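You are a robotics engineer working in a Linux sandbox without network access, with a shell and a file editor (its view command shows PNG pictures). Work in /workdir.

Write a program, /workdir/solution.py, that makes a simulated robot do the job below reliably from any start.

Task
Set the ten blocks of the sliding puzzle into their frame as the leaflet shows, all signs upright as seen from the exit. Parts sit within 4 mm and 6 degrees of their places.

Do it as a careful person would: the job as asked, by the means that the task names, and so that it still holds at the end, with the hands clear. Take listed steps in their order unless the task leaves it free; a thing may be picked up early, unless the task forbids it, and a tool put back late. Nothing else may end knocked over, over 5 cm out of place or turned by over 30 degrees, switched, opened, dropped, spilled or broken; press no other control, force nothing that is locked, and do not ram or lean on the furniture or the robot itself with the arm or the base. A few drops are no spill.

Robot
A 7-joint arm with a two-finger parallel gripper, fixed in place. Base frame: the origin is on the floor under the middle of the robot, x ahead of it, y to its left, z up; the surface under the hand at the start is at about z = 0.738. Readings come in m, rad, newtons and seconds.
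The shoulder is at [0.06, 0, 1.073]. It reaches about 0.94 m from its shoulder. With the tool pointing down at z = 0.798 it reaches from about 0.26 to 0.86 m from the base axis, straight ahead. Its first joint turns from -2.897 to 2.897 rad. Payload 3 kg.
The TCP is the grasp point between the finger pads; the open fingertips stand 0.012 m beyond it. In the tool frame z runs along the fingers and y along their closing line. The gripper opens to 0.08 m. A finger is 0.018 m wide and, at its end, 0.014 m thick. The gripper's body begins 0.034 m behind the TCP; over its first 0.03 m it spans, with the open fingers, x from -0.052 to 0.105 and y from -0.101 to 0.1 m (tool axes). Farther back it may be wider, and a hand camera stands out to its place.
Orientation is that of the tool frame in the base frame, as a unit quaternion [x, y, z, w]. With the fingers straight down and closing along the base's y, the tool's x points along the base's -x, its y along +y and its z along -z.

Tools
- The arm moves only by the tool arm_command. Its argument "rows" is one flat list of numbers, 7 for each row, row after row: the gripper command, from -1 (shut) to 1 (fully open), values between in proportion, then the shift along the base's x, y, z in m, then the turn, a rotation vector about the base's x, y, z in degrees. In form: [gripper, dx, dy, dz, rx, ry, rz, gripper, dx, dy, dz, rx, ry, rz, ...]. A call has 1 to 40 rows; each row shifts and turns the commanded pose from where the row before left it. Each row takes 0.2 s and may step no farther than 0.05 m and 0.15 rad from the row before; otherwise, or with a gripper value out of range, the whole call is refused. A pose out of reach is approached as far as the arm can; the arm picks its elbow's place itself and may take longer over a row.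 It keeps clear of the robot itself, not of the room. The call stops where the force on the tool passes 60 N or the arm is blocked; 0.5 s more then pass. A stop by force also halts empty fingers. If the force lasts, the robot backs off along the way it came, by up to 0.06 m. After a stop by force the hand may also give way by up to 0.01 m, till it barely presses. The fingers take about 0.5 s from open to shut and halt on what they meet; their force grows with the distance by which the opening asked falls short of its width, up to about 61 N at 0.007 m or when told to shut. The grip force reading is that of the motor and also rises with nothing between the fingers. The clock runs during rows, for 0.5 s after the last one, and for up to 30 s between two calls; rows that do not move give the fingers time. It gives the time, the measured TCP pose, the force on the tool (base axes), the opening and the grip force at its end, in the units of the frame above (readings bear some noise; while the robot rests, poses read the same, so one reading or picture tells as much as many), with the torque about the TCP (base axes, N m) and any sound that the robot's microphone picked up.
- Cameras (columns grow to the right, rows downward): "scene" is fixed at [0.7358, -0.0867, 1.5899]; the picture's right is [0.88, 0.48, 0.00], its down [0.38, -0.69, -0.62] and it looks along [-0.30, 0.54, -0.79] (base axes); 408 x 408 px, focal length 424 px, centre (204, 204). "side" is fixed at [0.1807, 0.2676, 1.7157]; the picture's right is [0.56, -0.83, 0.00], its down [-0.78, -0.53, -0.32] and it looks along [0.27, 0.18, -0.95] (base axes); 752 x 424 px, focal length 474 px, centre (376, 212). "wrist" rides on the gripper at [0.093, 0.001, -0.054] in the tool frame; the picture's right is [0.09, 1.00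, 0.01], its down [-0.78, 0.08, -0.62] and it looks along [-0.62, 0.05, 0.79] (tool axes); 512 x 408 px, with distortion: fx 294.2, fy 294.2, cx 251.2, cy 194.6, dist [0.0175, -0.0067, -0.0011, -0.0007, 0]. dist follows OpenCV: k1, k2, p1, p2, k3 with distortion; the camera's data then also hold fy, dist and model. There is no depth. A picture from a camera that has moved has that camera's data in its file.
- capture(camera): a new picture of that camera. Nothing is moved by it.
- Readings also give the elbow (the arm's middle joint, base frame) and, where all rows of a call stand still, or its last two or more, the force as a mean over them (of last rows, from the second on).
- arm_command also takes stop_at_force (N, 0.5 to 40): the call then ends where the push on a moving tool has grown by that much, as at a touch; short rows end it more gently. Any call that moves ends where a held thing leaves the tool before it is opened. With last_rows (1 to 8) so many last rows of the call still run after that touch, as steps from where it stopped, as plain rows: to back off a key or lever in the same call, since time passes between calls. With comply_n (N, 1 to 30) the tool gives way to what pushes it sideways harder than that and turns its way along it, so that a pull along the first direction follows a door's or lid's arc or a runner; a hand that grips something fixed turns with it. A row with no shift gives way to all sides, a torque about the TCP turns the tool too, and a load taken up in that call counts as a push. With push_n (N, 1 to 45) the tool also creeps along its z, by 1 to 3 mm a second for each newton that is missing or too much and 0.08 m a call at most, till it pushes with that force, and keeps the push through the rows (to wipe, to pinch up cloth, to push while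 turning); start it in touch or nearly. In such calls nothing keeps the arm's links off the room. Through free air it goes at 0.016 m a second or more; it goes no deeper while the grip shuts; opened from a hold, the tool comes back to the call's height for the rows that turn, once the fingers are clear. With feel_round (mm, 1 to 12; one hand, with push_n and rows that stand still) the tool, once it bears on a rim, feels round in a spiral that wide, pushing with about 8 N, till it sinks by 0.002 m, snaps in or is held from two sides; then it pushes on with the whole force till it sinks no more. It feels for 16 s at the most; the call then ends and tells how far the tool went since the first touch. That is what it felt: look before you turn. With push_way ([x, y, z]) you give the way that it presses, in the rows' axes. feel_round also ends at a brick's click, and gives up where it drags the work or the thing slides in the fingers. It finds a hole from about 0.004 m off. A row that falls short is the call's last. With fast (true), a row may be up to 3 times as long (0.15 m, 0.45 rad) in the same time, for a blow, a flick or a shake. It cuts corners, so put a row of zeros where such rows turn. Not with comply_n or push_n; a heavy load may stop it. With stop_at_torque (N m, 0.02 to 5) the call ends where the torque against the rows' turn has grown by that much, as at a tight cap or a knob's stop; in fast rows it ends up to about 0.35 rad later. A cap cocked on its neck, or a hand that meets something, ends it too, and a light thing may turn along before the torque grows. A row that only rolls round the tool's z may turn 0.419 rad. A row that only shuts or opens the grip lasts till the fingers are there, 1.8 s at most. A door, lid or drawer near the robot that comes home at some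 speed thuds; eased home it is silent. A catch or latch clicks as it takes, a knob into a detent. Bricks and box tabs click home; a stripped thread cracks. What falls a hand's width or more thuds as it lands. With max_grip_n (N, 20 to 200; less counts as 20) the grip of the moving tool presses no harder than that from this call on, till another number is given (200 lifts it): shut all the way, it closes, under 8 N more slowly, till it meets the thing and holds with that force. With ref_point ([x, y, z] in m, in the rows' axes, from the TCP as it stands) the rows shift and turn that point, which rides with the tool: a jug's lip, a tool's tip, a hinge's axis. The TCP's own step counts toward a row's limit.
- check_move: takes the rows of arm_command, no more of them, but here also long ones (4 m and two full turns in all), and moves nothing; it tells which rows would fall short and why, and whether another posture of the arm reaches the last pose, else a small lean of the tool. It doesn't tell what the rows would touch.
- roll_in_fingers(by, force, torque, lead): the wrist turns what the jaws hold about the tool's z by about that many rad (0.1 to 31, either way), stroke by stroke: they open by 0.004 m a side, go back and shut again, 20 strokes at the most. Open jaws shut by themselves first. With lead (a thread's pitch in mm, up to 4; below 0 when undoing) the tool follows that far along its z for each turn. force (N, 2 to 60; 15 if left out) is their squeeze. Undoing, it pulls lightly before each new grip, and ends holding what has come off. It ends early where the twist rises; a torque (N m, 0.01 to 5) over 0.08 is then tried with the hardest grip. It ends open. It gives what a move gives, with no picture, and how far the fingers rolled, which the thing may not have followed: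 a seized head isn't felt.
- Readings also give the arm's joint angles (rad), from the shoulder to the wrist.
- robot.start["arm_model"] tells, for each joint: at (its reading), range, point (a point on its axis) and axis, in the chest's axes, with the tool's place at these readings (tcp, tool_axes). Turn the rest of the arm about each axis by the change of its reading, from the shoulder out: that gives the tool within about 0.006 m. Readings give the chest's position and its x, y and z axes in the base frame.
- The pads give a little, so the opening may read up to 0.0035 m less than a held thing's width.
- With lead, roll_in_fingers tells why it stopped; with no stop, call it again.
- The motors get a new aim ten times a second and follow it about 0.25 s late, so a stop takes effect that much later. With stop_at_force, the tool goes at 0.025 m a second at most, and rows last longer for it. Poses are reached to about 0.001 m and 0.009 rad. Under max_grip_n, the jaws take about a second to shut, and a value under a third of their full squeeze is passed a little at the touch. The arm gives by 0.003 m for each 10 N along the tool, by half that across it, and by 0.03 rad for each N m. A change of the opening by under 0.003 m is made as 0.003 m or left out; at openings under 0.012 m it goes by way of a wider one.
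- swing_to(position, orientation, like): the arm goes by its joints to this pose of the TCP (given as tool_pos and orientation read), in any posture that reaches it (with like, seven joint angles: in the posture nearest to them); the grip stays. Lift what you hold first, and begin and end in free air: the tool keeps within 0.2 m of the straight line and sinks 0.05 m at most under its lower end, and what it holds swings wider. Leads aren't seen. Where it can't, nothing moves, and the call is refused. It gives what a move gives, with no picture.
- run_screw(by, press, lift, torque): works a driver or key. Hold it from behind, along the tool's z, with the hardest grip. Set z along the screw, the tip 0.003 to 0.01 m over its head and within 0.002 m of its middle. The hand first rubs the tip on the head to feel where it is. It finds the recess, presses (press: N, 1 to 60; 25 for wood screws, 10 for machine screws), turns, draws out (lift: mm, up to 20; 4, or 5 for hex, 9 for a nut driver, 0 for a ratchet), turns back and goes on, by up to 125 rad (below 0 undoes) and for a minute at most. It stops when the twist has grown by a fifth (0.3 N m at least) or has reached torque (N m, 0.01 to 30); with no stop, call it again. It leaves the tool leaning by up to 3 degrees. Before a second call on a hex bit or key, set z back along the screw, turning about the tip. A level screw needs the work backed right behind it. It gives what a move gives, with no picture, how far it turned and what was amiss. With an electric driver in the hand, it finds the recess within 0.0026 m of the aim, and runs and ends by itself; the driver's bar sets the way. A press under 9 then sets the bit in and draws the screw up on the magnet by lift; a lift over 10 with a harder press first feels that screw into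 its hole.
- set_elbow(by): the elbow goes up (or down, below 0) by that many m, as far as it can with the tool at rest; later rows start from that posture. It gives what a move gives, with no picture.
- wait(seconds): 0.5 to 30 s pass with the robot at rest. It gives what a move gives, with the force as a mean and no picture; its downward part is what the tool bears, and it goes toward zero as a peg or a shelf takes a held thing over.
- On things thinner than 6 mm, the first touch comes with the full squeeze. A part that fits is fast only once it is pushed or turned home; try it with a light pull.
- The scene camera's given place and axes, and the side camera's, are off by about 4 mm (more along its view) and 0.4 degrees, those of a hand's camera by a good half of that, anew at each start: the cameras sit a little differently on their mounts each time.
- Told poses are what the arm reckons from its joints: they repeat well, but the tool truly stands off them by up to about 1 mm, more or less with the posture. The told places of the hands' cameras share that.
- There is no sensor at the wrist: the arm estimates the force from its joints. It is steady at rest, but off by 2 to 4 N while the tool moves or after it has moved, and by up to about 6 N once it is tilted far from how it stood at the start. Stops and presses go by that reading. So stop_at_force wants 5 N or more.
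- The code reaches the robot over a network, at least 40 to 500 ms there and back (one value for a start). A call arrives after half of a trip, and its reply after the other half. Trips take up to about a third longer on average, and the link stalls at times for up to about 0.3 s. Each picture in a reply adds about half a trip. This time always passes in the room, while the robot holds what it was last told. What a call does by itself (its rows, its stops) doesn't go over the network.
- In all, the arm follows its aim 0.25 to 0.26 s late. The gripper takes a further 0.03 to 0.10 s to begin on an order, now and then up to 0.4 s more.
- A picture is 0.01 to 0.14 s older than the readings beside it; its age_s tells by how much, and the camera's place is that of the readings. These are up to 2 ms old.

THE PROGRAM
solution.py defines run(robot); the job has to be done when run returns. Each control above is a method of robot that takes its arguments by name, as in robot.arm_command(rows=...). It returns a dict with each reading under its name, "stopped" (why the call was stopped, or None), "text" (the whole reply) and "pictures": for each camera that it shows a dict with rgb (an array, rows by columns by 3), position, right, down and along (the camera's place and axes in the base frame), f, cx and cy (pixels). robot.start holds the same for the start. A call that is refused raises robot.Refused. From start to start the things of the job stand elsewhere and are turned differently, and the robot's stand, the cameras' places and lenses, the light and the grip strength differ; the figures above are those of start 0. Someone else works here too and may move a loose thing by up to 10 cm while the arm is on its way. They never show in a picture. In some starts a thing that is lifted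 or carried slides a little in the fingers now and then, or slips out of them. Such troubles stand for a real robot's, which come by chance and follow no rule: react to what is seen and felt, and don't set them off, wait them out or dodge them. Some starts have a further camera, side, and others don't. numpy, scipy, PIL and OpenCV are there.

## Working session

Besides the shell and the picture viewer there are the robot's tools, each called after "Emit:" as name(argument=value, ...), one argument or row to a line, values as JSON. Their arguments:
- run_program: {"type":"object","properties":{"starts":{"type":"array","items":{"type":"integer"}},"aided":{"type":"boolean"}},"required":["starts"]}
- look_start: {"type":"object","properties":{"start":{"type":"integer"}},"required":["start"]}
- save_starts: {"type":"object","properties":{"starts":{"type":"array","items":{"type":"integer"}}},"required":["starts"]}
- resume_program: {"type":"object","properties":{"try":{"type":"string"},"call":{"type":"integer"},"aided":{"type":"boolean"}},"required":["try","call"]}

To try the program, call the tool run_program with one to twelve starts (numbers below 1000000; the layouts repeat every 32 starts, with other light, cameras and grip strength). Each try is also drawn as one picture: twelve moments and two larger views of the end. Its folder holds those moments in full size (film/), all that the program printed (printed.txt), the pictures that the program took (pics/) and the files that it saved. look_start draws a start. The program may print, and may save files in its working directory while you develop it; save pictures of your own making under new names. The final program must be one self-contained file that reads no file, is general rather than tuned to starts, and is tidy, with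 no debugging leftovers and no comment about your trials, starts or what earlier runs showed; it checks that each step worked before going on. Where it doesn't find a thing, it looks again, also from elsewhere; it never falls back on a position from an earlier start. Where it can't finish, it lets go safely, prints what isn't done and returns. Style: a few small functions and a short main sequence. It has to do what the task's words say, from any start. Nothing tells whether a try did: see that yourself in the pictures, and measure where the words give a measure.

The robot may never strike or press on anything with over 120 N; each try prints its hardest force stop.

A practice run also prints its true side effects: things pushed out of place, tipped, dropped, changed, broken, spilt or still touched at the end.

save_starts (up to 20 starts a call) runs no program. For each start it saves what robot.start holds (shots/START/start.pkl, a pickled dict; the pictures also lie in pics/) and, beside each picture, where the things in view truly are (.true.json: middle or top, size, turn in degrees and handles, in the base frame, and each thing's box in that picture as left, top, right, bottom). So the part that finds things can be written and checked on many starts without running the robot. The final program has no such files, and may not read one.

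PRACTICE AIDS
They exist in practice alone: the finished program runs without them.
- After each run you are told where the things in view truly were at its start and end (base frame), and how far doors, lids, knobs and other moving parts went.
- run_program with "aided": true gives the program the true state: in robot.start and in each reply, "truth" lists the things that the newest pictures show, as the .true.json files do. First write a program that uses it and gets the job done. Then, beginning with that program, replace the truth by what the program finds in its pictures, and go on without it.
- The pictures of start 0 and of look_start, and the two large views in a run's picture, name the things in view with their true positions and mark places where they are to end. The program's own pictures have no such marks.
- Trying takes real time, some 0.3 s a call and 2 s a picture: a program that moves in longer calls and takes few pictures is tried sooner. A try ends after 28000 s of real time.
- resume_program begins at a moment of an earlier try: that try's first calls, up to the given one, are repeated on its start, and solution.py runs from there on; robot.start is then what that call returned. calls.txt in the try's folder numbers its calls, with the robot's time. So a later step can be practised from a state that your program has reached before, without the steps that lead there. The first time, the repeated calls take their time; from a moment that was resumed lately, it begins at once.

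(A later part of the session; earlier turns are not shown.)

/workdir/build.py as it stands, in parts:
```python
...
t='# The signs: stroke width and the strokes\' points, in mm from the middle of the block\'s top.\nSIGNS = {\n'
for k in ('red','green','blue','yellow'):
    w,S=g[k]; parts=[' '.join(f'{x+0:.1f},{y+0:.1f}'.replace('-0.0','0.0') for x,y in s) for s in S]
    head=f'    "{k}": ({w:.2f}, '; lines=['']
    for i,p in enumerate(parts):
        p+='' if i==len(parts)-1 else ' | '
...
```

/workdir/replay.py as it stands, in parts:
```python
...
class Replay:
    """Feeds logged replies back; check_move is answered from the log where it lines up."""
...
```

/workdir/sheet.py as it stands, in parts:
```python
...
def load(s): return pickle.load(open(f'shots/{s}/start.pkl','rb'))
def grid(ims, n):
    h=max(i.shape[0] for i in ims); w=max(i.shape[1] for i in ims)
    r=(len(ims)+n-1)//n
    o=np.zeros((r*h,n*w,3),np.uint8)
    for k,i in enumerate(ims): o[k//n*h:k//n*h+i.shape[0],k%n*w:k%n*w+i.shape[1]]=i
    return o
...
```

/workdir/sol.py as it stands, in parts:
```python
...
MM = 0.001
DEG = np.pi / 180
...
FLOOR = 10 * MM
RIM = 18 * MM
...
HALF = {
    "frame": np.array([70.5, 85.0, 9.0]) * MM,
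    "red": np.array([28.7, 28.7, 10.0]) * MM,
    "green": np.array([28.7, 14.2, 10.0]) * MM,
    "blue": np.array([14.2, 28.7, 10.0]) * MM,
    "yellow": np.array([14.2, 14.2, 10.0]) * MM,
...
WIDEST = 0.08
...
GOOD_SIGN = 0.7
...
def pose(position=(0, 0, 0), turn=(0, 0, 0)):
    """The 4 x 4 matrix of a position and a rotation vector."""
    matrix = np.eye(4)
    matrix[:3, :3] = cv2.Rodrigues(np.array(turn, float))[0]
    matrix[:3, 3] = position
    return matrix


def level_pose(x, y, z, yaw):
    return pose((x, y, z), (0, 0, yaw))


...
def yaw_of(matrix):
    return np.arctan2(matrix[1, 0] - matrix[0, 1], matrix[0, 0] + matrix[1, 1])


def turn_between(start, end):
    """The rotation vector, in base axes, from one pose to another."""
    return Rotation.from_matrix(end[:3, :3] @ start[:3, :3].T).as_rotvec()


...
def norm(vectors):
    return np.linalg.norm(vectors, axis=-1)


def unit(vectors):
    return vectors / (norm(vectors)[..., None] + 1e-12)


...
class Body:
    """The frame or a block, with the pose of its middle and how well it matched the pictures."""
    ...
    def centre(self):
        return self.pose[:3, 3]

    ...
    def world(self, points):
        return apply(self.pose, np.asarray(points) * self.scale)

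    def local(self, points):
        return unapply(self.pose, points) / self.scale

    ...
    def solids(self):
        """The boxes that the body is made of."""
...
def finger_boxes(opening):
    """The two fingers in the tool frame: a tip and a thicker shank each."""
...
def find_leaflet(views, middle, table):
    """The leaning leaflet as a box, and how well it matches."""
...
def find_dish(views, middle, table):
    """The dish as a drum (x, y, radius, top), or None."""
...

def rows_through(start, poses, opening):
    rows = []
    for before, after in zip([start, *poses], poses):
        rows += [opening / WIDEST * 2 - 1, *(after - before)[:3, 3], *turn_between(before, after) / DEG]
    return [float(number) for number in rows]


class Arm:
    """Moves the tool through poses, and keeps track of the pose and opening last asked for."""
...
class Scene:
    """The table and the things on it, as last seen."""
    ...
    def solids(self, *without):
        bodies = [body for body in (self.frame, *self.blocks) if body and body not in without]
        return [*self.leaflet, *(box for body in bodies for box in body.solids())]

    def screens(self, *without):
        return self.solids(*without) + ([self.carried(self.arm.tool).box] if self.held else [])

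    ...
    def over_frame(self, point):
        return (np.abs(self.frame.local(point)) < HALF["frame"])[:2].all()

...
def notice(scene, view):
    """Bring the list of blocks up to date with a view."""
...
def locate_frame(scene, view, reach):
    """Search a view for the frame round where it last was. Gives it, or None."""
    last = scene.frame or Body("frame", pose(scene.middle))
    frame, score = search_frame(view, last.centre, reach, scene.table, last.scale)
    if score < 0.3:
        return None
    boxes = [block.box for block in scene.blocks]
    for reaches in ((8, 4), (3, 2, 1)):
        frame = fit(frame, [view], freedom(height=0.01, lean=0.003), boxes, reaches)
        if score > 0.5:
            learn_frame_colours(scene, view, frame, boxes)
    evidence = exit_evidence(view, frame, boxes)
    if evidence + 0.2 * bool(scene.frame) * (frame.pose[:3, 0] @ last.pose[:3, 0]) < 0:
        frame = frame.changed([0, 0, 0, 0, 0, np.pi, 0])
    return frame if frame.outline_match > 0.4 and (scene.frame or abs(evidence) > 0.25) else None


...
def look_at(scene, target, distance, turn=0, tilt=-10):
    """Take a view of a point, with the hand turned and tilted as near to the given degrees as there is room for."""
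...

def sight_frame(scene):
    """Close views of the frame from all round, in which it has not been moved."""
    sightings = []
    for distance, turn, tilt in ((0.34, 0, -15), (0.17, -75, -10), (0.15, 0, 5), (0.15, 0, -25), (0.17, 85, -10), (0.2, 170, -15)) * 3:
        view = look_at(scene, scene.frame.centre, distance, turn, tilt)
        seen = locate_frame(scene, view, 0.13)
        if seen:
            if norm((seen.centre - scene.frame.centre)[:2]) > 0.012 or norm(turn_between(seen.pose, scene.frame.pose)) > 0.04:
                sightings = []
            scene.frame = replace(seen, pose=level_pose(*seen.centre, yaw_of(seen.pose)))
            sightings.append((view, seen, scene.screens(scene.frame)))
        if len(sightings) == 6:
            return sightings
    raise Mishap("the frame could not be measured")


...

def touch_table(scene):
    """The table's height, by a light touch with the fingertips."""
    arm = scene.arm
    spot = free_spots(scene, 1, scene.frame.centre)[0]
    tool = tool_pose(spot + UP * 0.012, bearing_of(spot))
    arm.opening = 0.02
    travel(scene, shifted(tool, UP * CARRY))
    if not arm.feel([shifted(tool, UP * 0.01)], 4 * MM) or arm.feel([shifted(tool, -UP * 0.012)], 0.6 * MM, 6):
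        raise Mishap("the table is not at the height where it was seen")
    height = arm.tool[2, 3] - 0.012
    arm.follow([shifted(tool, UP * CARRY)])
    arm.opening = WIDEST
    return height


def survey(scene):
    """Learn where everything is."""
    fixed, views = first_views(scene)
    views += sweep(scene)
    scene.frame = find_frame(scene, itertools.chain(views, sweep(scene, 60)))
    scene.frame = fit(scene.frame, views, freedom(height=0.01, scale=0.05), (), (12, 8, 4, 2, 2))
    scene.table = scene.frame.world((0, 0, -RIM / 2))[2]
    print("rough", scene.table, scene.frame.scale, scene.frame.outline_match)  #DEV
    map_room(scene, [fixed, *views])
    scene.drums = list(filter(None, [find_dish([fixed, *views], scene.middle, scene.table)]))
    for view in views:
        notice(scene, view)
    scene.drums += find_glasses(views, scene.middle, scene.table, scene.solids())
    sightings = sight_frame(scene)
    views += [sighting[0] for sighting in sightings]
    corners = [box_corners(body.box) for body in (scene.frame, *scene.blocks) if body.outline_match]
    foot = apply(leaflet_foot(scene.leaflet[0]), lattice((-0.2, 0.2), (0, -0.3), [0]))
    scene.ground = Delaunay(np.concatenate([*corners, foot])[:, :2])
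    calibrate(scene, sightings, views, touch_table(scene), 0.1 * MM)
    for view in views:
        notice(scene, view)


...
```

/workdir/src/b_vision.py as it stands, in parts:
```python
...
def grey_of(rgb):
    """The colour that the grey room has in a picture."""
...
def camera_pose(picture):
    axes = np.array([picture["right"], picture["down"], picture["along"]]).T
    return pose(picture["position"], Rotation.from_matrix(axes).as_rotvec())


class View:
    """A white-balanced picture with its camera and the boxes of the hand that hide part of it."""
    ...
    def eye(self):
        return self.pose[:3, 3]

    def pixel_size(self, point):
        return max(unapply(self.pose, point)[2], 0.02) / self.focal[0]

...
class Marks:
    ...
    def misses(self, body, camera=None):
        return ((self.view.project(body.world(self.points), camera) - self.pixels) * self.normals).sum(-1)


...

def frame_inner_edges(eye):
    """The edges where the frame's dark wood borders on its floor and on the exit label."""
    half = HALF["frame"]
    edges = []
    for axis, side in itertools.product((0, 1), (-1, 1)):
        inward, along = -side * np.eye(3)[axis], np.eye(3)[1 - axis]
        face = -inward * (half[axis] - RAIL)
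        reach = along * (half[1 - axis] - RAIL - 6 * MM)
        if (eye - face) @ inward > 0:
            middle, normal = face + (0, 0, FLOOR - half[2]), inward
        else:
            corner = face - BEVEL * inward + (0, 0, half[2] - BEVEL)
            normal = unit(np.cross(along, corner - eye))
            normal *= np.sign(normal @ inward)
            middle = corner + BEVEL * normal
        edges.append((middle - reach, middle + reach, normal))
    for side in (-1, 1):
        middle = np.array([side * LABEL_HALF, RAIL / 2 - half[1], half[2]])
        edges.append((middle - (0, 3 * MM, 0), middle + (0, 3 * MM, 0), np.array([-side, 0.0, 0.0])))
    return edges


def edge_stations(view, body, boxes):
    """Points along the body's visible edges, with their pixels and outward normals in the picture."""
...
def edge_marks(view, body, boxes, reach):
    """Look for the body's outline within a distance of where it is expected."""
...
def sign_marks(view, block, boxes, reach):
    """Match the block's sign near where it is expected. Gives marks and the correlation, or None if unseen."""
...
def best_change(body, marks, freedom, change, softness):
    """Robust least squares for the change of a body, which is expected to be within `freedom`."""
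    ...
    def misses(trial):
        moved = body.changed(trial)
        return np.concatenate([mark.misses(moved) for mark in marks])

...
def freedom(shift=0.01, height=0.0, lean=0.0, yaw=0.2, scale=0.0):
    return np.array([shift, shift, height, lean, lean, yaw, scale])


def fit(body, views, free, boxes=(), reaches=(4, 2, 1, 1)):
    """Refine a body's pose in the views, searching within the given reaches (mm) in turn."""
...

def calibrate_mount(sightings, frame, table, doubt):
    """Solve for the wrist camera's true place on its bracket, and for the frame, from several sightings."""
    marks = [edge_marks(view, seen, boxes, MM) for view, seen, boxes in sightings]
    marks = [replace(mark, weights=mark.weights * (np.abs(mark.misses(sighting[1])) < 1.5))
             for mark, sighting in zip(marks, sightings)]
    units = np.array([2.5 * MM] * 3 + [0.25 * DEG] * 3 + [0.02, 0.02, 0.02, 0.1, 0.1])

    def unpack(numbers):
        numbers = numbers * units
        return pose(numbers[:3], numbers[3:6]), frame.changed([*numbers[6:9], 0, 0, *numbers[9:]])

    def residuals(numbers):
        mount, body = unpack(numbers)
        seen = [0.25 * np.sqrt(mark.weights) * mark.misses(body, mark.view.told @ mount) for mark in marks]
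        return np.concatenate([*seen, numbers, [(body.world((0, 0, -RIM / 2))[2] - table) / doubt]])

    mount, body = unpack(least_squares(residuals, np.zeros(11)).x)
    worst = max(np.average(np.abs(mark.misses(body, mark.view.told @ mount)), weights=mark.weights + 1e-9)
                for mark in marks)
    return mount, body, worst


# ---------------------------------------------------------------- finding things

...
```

```bash
cd /workdir && python3 - <<'EOF'
p='/workdir/src/d_arm.py'; s=open(p).read()
s=s.replace('''def rows_through(start, poses, opening):
    rows = []
    for before, after in zip([start, *poses], poses):
        rows += [opening / WIDEST * 2 - 1, *(after - before)[:3, 3], *turn_between(before, after) / DEG]
''','''def rows_through(start, poses, opening):
    """Command rows. The robot takes shifts in tenths of a millimetre, so they join points on that grid."""
    rows = []
    for before, after in zip([start, *poses], poses):
        shift = after[:3, 3].round(4) - before[:3, 3].round(4)
        rows += [opening / WIDEST * 2 - 1, *shift, *turn_between(before, after) / DEG]
''')
open(p,'w').write(s)

p='/workdir/src/b_vision.py'; s=open(p).read()
i=s.index('def calibrate_mount'); j=s.index('# ---------------------------------------------------------------- finding things')
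s=s[:i]+'''def sightings_of(body, views, boxes, reaches):
    """The body's marks in those views that show it about where it is thought to be."""
    marks = []
    for view in views:
        if len(edge_stations(view, body, boxes)[0]) < 10 or view.pixel_size(body.centre) > 1.5 * MM:
            continue
        seen = fit(body, [view], freedom(height=0.003, lean=0.003), boxes, reaches)
        if seen.outline_match > 0.6 and (body.kind == "frame" or seen.sign_match > 0.8):
            sign = body.kind != "frame" and sign_marks(view, seen, boxes, MM)
            mark = sign[0] if sign else edge_marks(view, seen, boxes, MM)
            weights = mark.weights * (np.abs(mark.misses(seen)) < 1.5)
            marks.append(replace(mark, weights=weights * (8 if sign else 20) / (weights.sum() + 10)))
    return marks


def calibrate_mount(sightings, table, scale, doubt):
    """Solve for the camera's true place on its bracket, with the table, the scale and the bodies that it saw."""
    units = np.r_[[2.5 * MM] * 3, [0.25 * DEG] * 3, doubt, 0.1, np.tile([0.02, 0.02, 0.1], len(sightings))]

    def unpack(numbers):
        numbers = numbers * units
        size = scale + numbers[7]
        bodies = [replace(body, scale=size, pose=level_pose(*(body.centre[:2] + change[:2]),
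                                                            table + numbers[6] + size * HALF[body.kind][2],
                                                            yaw_of(body.pose) + change[2]))
                  for body, change in zip(sightings, numbers[8:].reshape(-1, 3))]
        return pose(numbers[:3], numbers[3:6]), bodies

    def residuals(numbers):
        mount, bodies = unpack(numbers)
        return np.concatenate([numbers, *(np.sqrt(mark.weights) * mark.misses(body, mark.view.told @ mount)
                                          for body, marks in zip(bodies, sightings.values()) for mark in marks)])

    return unpack(least_squares(residuals, np.zeros(len(units)), method="lm", ftol=1e-4).x)


'''+s[j:]
s=s.replace('''        if (eye - face) @ inward > 0:
            middle, normal = face + (0, 0, FLOOR - half[2]), inward
''','''        if (eye - face) @ inward > 0:
            if not JUNCTION[0]:
                continue
            middle, normal = face + (0, 0, FLOOR - half[2]), inward
''').replace('def frame_inner_edges','JUNCTION = [0]\ndef frame_inner_edges')
open(p,'w').write(s)

p='/workdir/src/g_act.py'; s=open(p).read()
i=s.index('def sight_frame'); j=s.index('def touch_table')
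s=s[:i]+'''def circle_frame(scene):
    """Close views of the frame from all round."""
    views = []
    for distance, turn, tilt in ((0.34, 0, -15), (0.17, -75, -10), (0.15, 0, 5), (0.15, 0, -25), (0.17, 85, -10), (0.2, 170, -15)):
        views.append(look_at(scene, scene.frame.centre, distance, turn, tilt))
        seen = locate_frame(scene, views[-1], 0.13)
        if seen and norm((seen.centre - scene.frame.centre)[:2]) > 0.012:
            scene.frame = seen
    return views


def calibrate(scene, views, table, doubt, reaches):
    """Settle the camera's mount, the table's height, the puzzle's scale and the places of its parts."""
    bodies = [scene.frame, *(block for block in scene.blocks if block.sign_match > GOOD_SIGN)]
    sightings = {body: sightings_of(body, views, scene.screens(body), reaches) for body in bodies}
    print("sightings", [len(m) for m in sightings.values()])  #DEV
    scene.mount, (scene.frame, *scene.blocks) = calibrate_mount(sightings, table, scene.frame.scale, doubt)
    scene.table = scene.frame.world((0, 0, -RIM / 2))[2]
    for view in views:
        view.pose = view.told @ scene.mount


'''+s[j:]
s=s.replace('''    sightings = sight_frame(scene)
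    views += [sighting[0] for sighting in sightings]
''','''    views += circle_frame(scene)
    calibrate(scene, views, scene.table, 0.02, (8, 4, 2, 1))
''').replace('''    calibrate(scene, sightings, views, touch_table(scene), 0.1 * MM)
''','''    calibrate(scene, views, touch_table(scene), 0.1 * MM, (3, 1.5, 1))
''')
open(p,'w').write(s)
p='/workdir/src/e_scene.py'; s=open(p).read()
s=s.replace("frame = fit(frame, [view], freedom(height=0.01, lean=0.003), boxes, reaches)","frame = fit(frame, [view], freedom(scale=0.05), boxes, reaches)")
open(p,'w').write(s)
EOF
python3 build.py
cat > offl.py <<'EOF'
"""Offline: rebuild a calibrated scene from a log's pictures, whatever the moves were."""
from replay import *
import sol
from sol import *
np.set_printoptions(suppress=True,precision=1,linewidth=220)
def pictures(name):
    r=Replay(name); out=[]; last=r.start; touch=None
    for i,(n,k,o) in enumerate(r.all):
        if n=='arm_command' and not isinstance(o,str):
            last=o
            if o['stopped'] and touch is None and k.get('stop_at_force')==6: touch=(i,o['tool_pos'][2]-.012)
        if n=='capture' and k['camera']=='wrist': out.append((i+1,o['pictures']['wrist'],o.get('truth'),last))
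    return r,out,touch
def mkview(sc,p):
    tool=camera_pose(p[1])@np.linalg.inv(sc.arm.camera)
    return View(p[1],sc.grey,sc.colours,sc.mount,[(tool@m,h) for m,h in finger_boxes(p[3]['gripper_width'])])
def bodies(T,s): return [Body('frame' if 'frame' in t['name'] else t['name'].split()[1],level_pose(*t['centre'],t['yaw']*DEG),s,1,1) for t in T if 'block' in t['name'] or 'frame' in t['name']]
def calibrated(name):
    r,P,touch=pictures(name); sc=Scene(Arm(r)); sc.grey=grey_of(P[0][1]['rgb'])
    S=[p for p in P if touch is None or p[0]<touch[0]]; F=[t for p in S for t in p[2] if 'frame' in t['name']][-1]; ts=(F['size'][0]+F['size'][1])/.311
    views=[mkview(sc,p) for p in S[:7]+S[7:][-6:]]; sc.middle=np.array(F['centre']); sc.table=F['foot_top_z'][0]
    sc.leaflet=[find_leaflet(views[:3],sc.middle,sc.table)[0]]; sc.drums=list(filter(None,[find_dish(views[:7],sc.middle,sc.table)]))
    sc.frame=bodies([F],ts)[0]
    for v in views[:1]+views[7:]: locate_frame(sc,v,.13)
    for v in views[:7]: notice(sc,v)
    calibrate(sc,views,sc.table,.02,(8,4,2,1)); z0=sc.table; s0=sc.frame.scale
    calibrate(sc,views,touch[1] if touch else F['foot_top_z'][0],.1*MM,(3,1.5,1))
    print(name,'mount',sc.mount[:3,3]*1000,turn_between(np.eye(4),sc.mount)/DEG*10,'dz %.1f'%((z0-sc.table)*1000),'err',(sc.frame.centre-F['centre'])*1000,'scale %.4f %.4f'%(s0/ts,sc.frame.scale/ts))
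    return sc,P,len(S)
if __name__=='__main__':
    for name in sys.argv[1:]:
        sc,P,n=calibrated(name); sc.arm.robot=None; pickle.dump((sc,P,n),open(f'/tmp/cal_{name}.pkl','wb'))
EOF
export OMP_NUM_THREADS=1; (python3 offl.py 0 2 4 > /tmp/o1 & python3 offl.py 6 8 13 1 > /tmp/o2; wait); cat /tmp/o1 /tmp/o2 | grep -v sight; grep sight /tmp/o2
```

```text
0 mount [ 0.7 -0.2 -3.8] [-0.9 -0.4 -0.5] dz -0.7 err [-0.4  0.5 -0.1] scale 0.9954 0.9958
2 mount [ 0.5 -1.8  3.3] [ 2.7  0.2 -0.9] dz 0.4 err [-0.3 -0.2  0.5] scale 0.9916 0.9920
4 mount [-0.2  1.2  0. ] [-1.3 -2.6 -0.6] dz -0.2 err [-0.5  0.1 -0.3] scale 0.9939 0.9939
6 mount [-0.4 -3.5 -0.8] [ 0.2 -0.6 -0.4] dz -0.4 err [-0.2  0.1  0.2] scale 0.9922 0.9926
8 mount [-0.3  0.3  3.3] [ 1.4 -3.1  0.9] dz 0.7 err [ 0.2  0.2 -0. ] scale 0.9906 0.9911
13 mount [ 1.   1.  -3.1] [-0.7 -0.2 -2.7] dz 0.4 err [ 1.1  0.  -0. ] scale 0.9916 0.9917
1 mount [ 0.5 -1.1  4.6] [-2.9 -2.1  1.9] dz 0.4 err [0.2 0.4 0.3] scale 0.9976 0.9979
sightings [12, 5, 8, 4, 4, 6, 5, 4, 6, 3, 3]
sightings [12, 5, 8, 5, 4, 8, 5, 4, 6, 3, 3]
sightings [12, 4, 5, 7, 7, 4, 6, 4, 4, 6, 2]
sightings [11, 4, 4, 7, 7, 4, 6, 4, 4, 6, 2]
sightings [12, 3, 6, 8, 3, 3, 4, 3, 5, 4, 5]
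sightings [12, 3, 6, 8, 3, 3, 4, 3, 5, 4, 5]
sightings [10, 4, 4, 2, 6, 6, 2, 4, 5, 4, 5]
sightings [10, 4, 4, 2, 6, 6, 2, 4, 5, 5, 5]
```

```bash
cd /workdir && cat > t_bias.py <<'EOF'
from offl import *
from collections import defaultdict
E=defaultdict(list); SG=defaultdict(list)
for name in sys.argv[1:]:
    sc,P,n=pickle.load(open(f'/tmp/cal_{name}.pkl','rb')); s=sc.frame.scale; D=[]
    for p in P[n-5:]:
        v=mkview(sc,p); B=[b for b in bodies(p[2],s) if b.kind!='frame']; boxes=[b.box for b in B]+sc.leaflet
        JUNCTION[0]=0; ns=len(edge_stations(v,sc.frame,boxes)[0])
        if norm(sc.frame.centre-v.eye)<.22 and ns>20:
            f=fit(sc.frame,[v],freedom(.4*MM,yaw=.004),boxes)
            if sc.over_frame(np.array(p[3]['tool_pos'])): D.append([*(sc.frame.local(f.centre)[:2]*1000),ns,f.outline_match*100,f.spread*1e5])
            JUNCTION[0]=1; m=edge_marks(v,f,boxes,2*MM); mm=-m.misses(f)*np.array([v.pixel_size(q) for q in f.world(m.points)])*1000
            a=np.abs(m.points); ty=np.where((a[:,0]>.068)|(a[:,1]>.083),np.where(m.points[:,2]>0,'outer top','outer bot'),np.where(m.points[:,2]<.003,'junction',np.where(a[:,1]>.075,'label','inner')))
            for t in set(ty):
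                k=(ty==t)
                if k.sum()>5 and f.spread<.2*MM: E[t].append((np.median(mm[k]),np.mean(m.weights[k]>0)))
        for b in B:
            if norm(b.centre-v.eye)<.17 and b.centre[2]<sc.table+.013:
                b.pose[2,3]=sc.table+.01*s; others=[x.box for x in B if x is not b]+sc.frame.solids()
                f=fit(b,[v],freedom(),others); sg=sign_marks(v,f,others,MM); m=edge_marks(v,f,others,MM)
                if f.outline_match<.85 or len(m.points)<30: continue
                mm=-m.misses(f)*np.array([v.pixel_size(q) for q in f.world(m.points)])*1000
                E[b.kind].append((np.mean(np.clip(mm,-1,1)),1))
                if sg and sg[1]>.9 and unit(v.eye-b.centre)[2]>.65:
                    c1,sp=best_change(f,[m],freedom(scale=.1),np.zeros(7),1.5); c2,_=best_change(f,[sg[0]],freedom(scale=.1),np.zeros(7),1.5)
                    if sp<.2*MM: SG[b.kind].append([*((c2-c1)[:2]*1000),(c2-c1)[5]/DEG,c1[6]*100,c2[6]*100])
    if D: print(name,'\n',np.array(D).T)
np.set_printoptions(precision=2)
for k,v in E.items(): v=np.array(v); print(k,len(v),np.percentile(v[:,0],[5,25,50,75,95]),v[:,1].mean().round(2))
for k,v in SG.items(): print(k,len(v),np.median(v,0),np.std(v,0))
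EOF
OMP_NUM_THREADS=1 python3 t_bias.py 0 1 2 4 6 8 13
```

```text
0 
 [[ -0.1   0.1  -0.7  -0.1]
 [ -0.2  -0.    0.1  -0.2]
 [194.  188.  176.  165. ]
 [ 98.5  97.3  97.2 100. ]
 [  6.6   7.8  10.4  10. ]]
1 
 [[ -0.    0.   -0.1]
 [  0.   -0.1  -0. ]
 [197.  163.  199. ]
 [ 99.5 100.   99.5]
 [  5.8   8.    6.4]]
2 
 [[ -0.    0.1   0.1   0.    0.1   0.5   0.6   0.3   0.3   0.4]
 [ -0.   -0.6  -0.   -0.   -0.3   0.2   0.1   0.3   0.9   0.7]
 [192.  154.  158.  179.  179.   99.  162.  186.  176.   69. ]
 [ 99.  100.  100.   99.4 100.   94.9  96.3  97.5  99.4 100. ]
 [  7.4  12.4   8.5   9.    9.2   8.2   6.6   5.3   5.6  15.1]]
4 
 [[  0.2   0.1  -0.    0.1  -0.1]
 [ -0.2  -0.    0.2   0.1   0.2]
 [174.  238.  177.  165.  204. ]
 [ 99.4  92.9  98.9  99.4  99.5]
 [  9.3   7.9   7.5  10.8   7.5]]
6 
 [[  0.1  -0.1   0.    0.   -0.2  -0.3  -0.2   0.6   0.2   1.3   1.5   0.5]
 [  0.3   0.1   0.   -0.    0.1   0.3   0.2  -0.1  -0.5   0.5   0.1   0.3]
 [206.  169.  172.  236.  215.  143.  209.  157.  201.  183.  246.  101. ]
 [ 99.5 100.  100.   99.6  99.5  80.4  90.9  75.2  85.1  63.6  71.2  98. ]
 [  6.1   9.9   7.6   5.3   6.6  13.9  10.2  15.5  11.9   9.2   6.8  13.8]]
8 
 [[  0.3   0.2  -0.   -0.1   0.4   0.3  -0. ]
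 [ -0.   -0.2  -0.4  -0.1   0.1   0.1   0. ]
 [156.  161.  155.  148.   59.   95.   46. ]
 [100.   98.8  98.1 100.  100.  100.  100. ]
 [  7.7   8.9   7.1  10.8  10.7   6.   40. ]]
13 
 [[ -0.   -0.    0.1  -0.1   0.1  -0.3  -0.4   0.1   0.    0.9   1.    0.3   0.5   0.1   0.2   0.9   0.8   0.6   0.7   0.    0.1   0.3   0.4   0.4   0.9]
 [ -0.2  -0.2   0.   -0.1   0.1   0.   -0.1  -0.3  -0.2   0.1   0.    0.1   0.1  -0.2  -0.    0.   -0.2   0.7  -1.    0.   -0.2   1.3   1.1   1.    1.6]
 [200.  155.  150.  181.  166.   94.  156.  147.  173.  170.  180.   65.   78.   79.  113.  158.  181.  196.  145.   73.   87.  145.  179.  158.  174. ]
 [ 99.5 100.  100.  100.  100.   95.7  99.4  99.3 100.   54.7  72.1 100.  100.  100.  100.   99.4  98.4  66.3  77.9  93.2  95.5  58.3  70.6  69.4  78.9]
 [  5.9  12.9   8.6   8.7  11.4   8.5   7.3   5.7   5.6   9.9   7.6  15.2  12.6  20.9   9.8  10.1   6.5   6.4   8.3  13.6  12.1  12.5   7.   10.2   7.9]]
outer top 72 [-0.18 -0.03  0.01  0.05  0.17] 1.0
junction 68 [-0.99 -0.66 -0.53 -0.34 -0.22] 0.54
inner 36 [-1.59 -1.19 -0.16 -0.05  0.08] 0.72
red 7 [-0.27 -0.2  -0.15 -0.1  -0.04] 1.0
green 9 [-0.3  -0.29 -0.26 -0.16 -0.06] 1.0
blue 22 [-0.27 -0.21 -0.15 -0.11 -0.07] 1.0
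yellow 18 [-0.25 -0.2  -0.15 -0.1  -0.04] 1.0
label 16 [-0.31 -0.25 -0.08  0.03  0.64] 0.98
outer bot 15 [-0.13 -0.11 -0.06 -0.03 -0.  ] 1.0
red 4 [-0.09  0.05 -0.36 -0.41  0.47] [0.07 0.06 0.05 0.18 0.23]
green 6 [-0.56  0.06  0.45 -1.05  0.73] [0.12 0.05 0.16 0.31 0.22]
blue 15 [-0.24 -0.11 -0.07 -0.61  0.93] [0.09 0.1  0.2  0.22 0.24]
yellow 7 [-0.25 -0.06  0.29 -0.93  1.66] [0.07 0.06 0.09 0.22 0.15]
```

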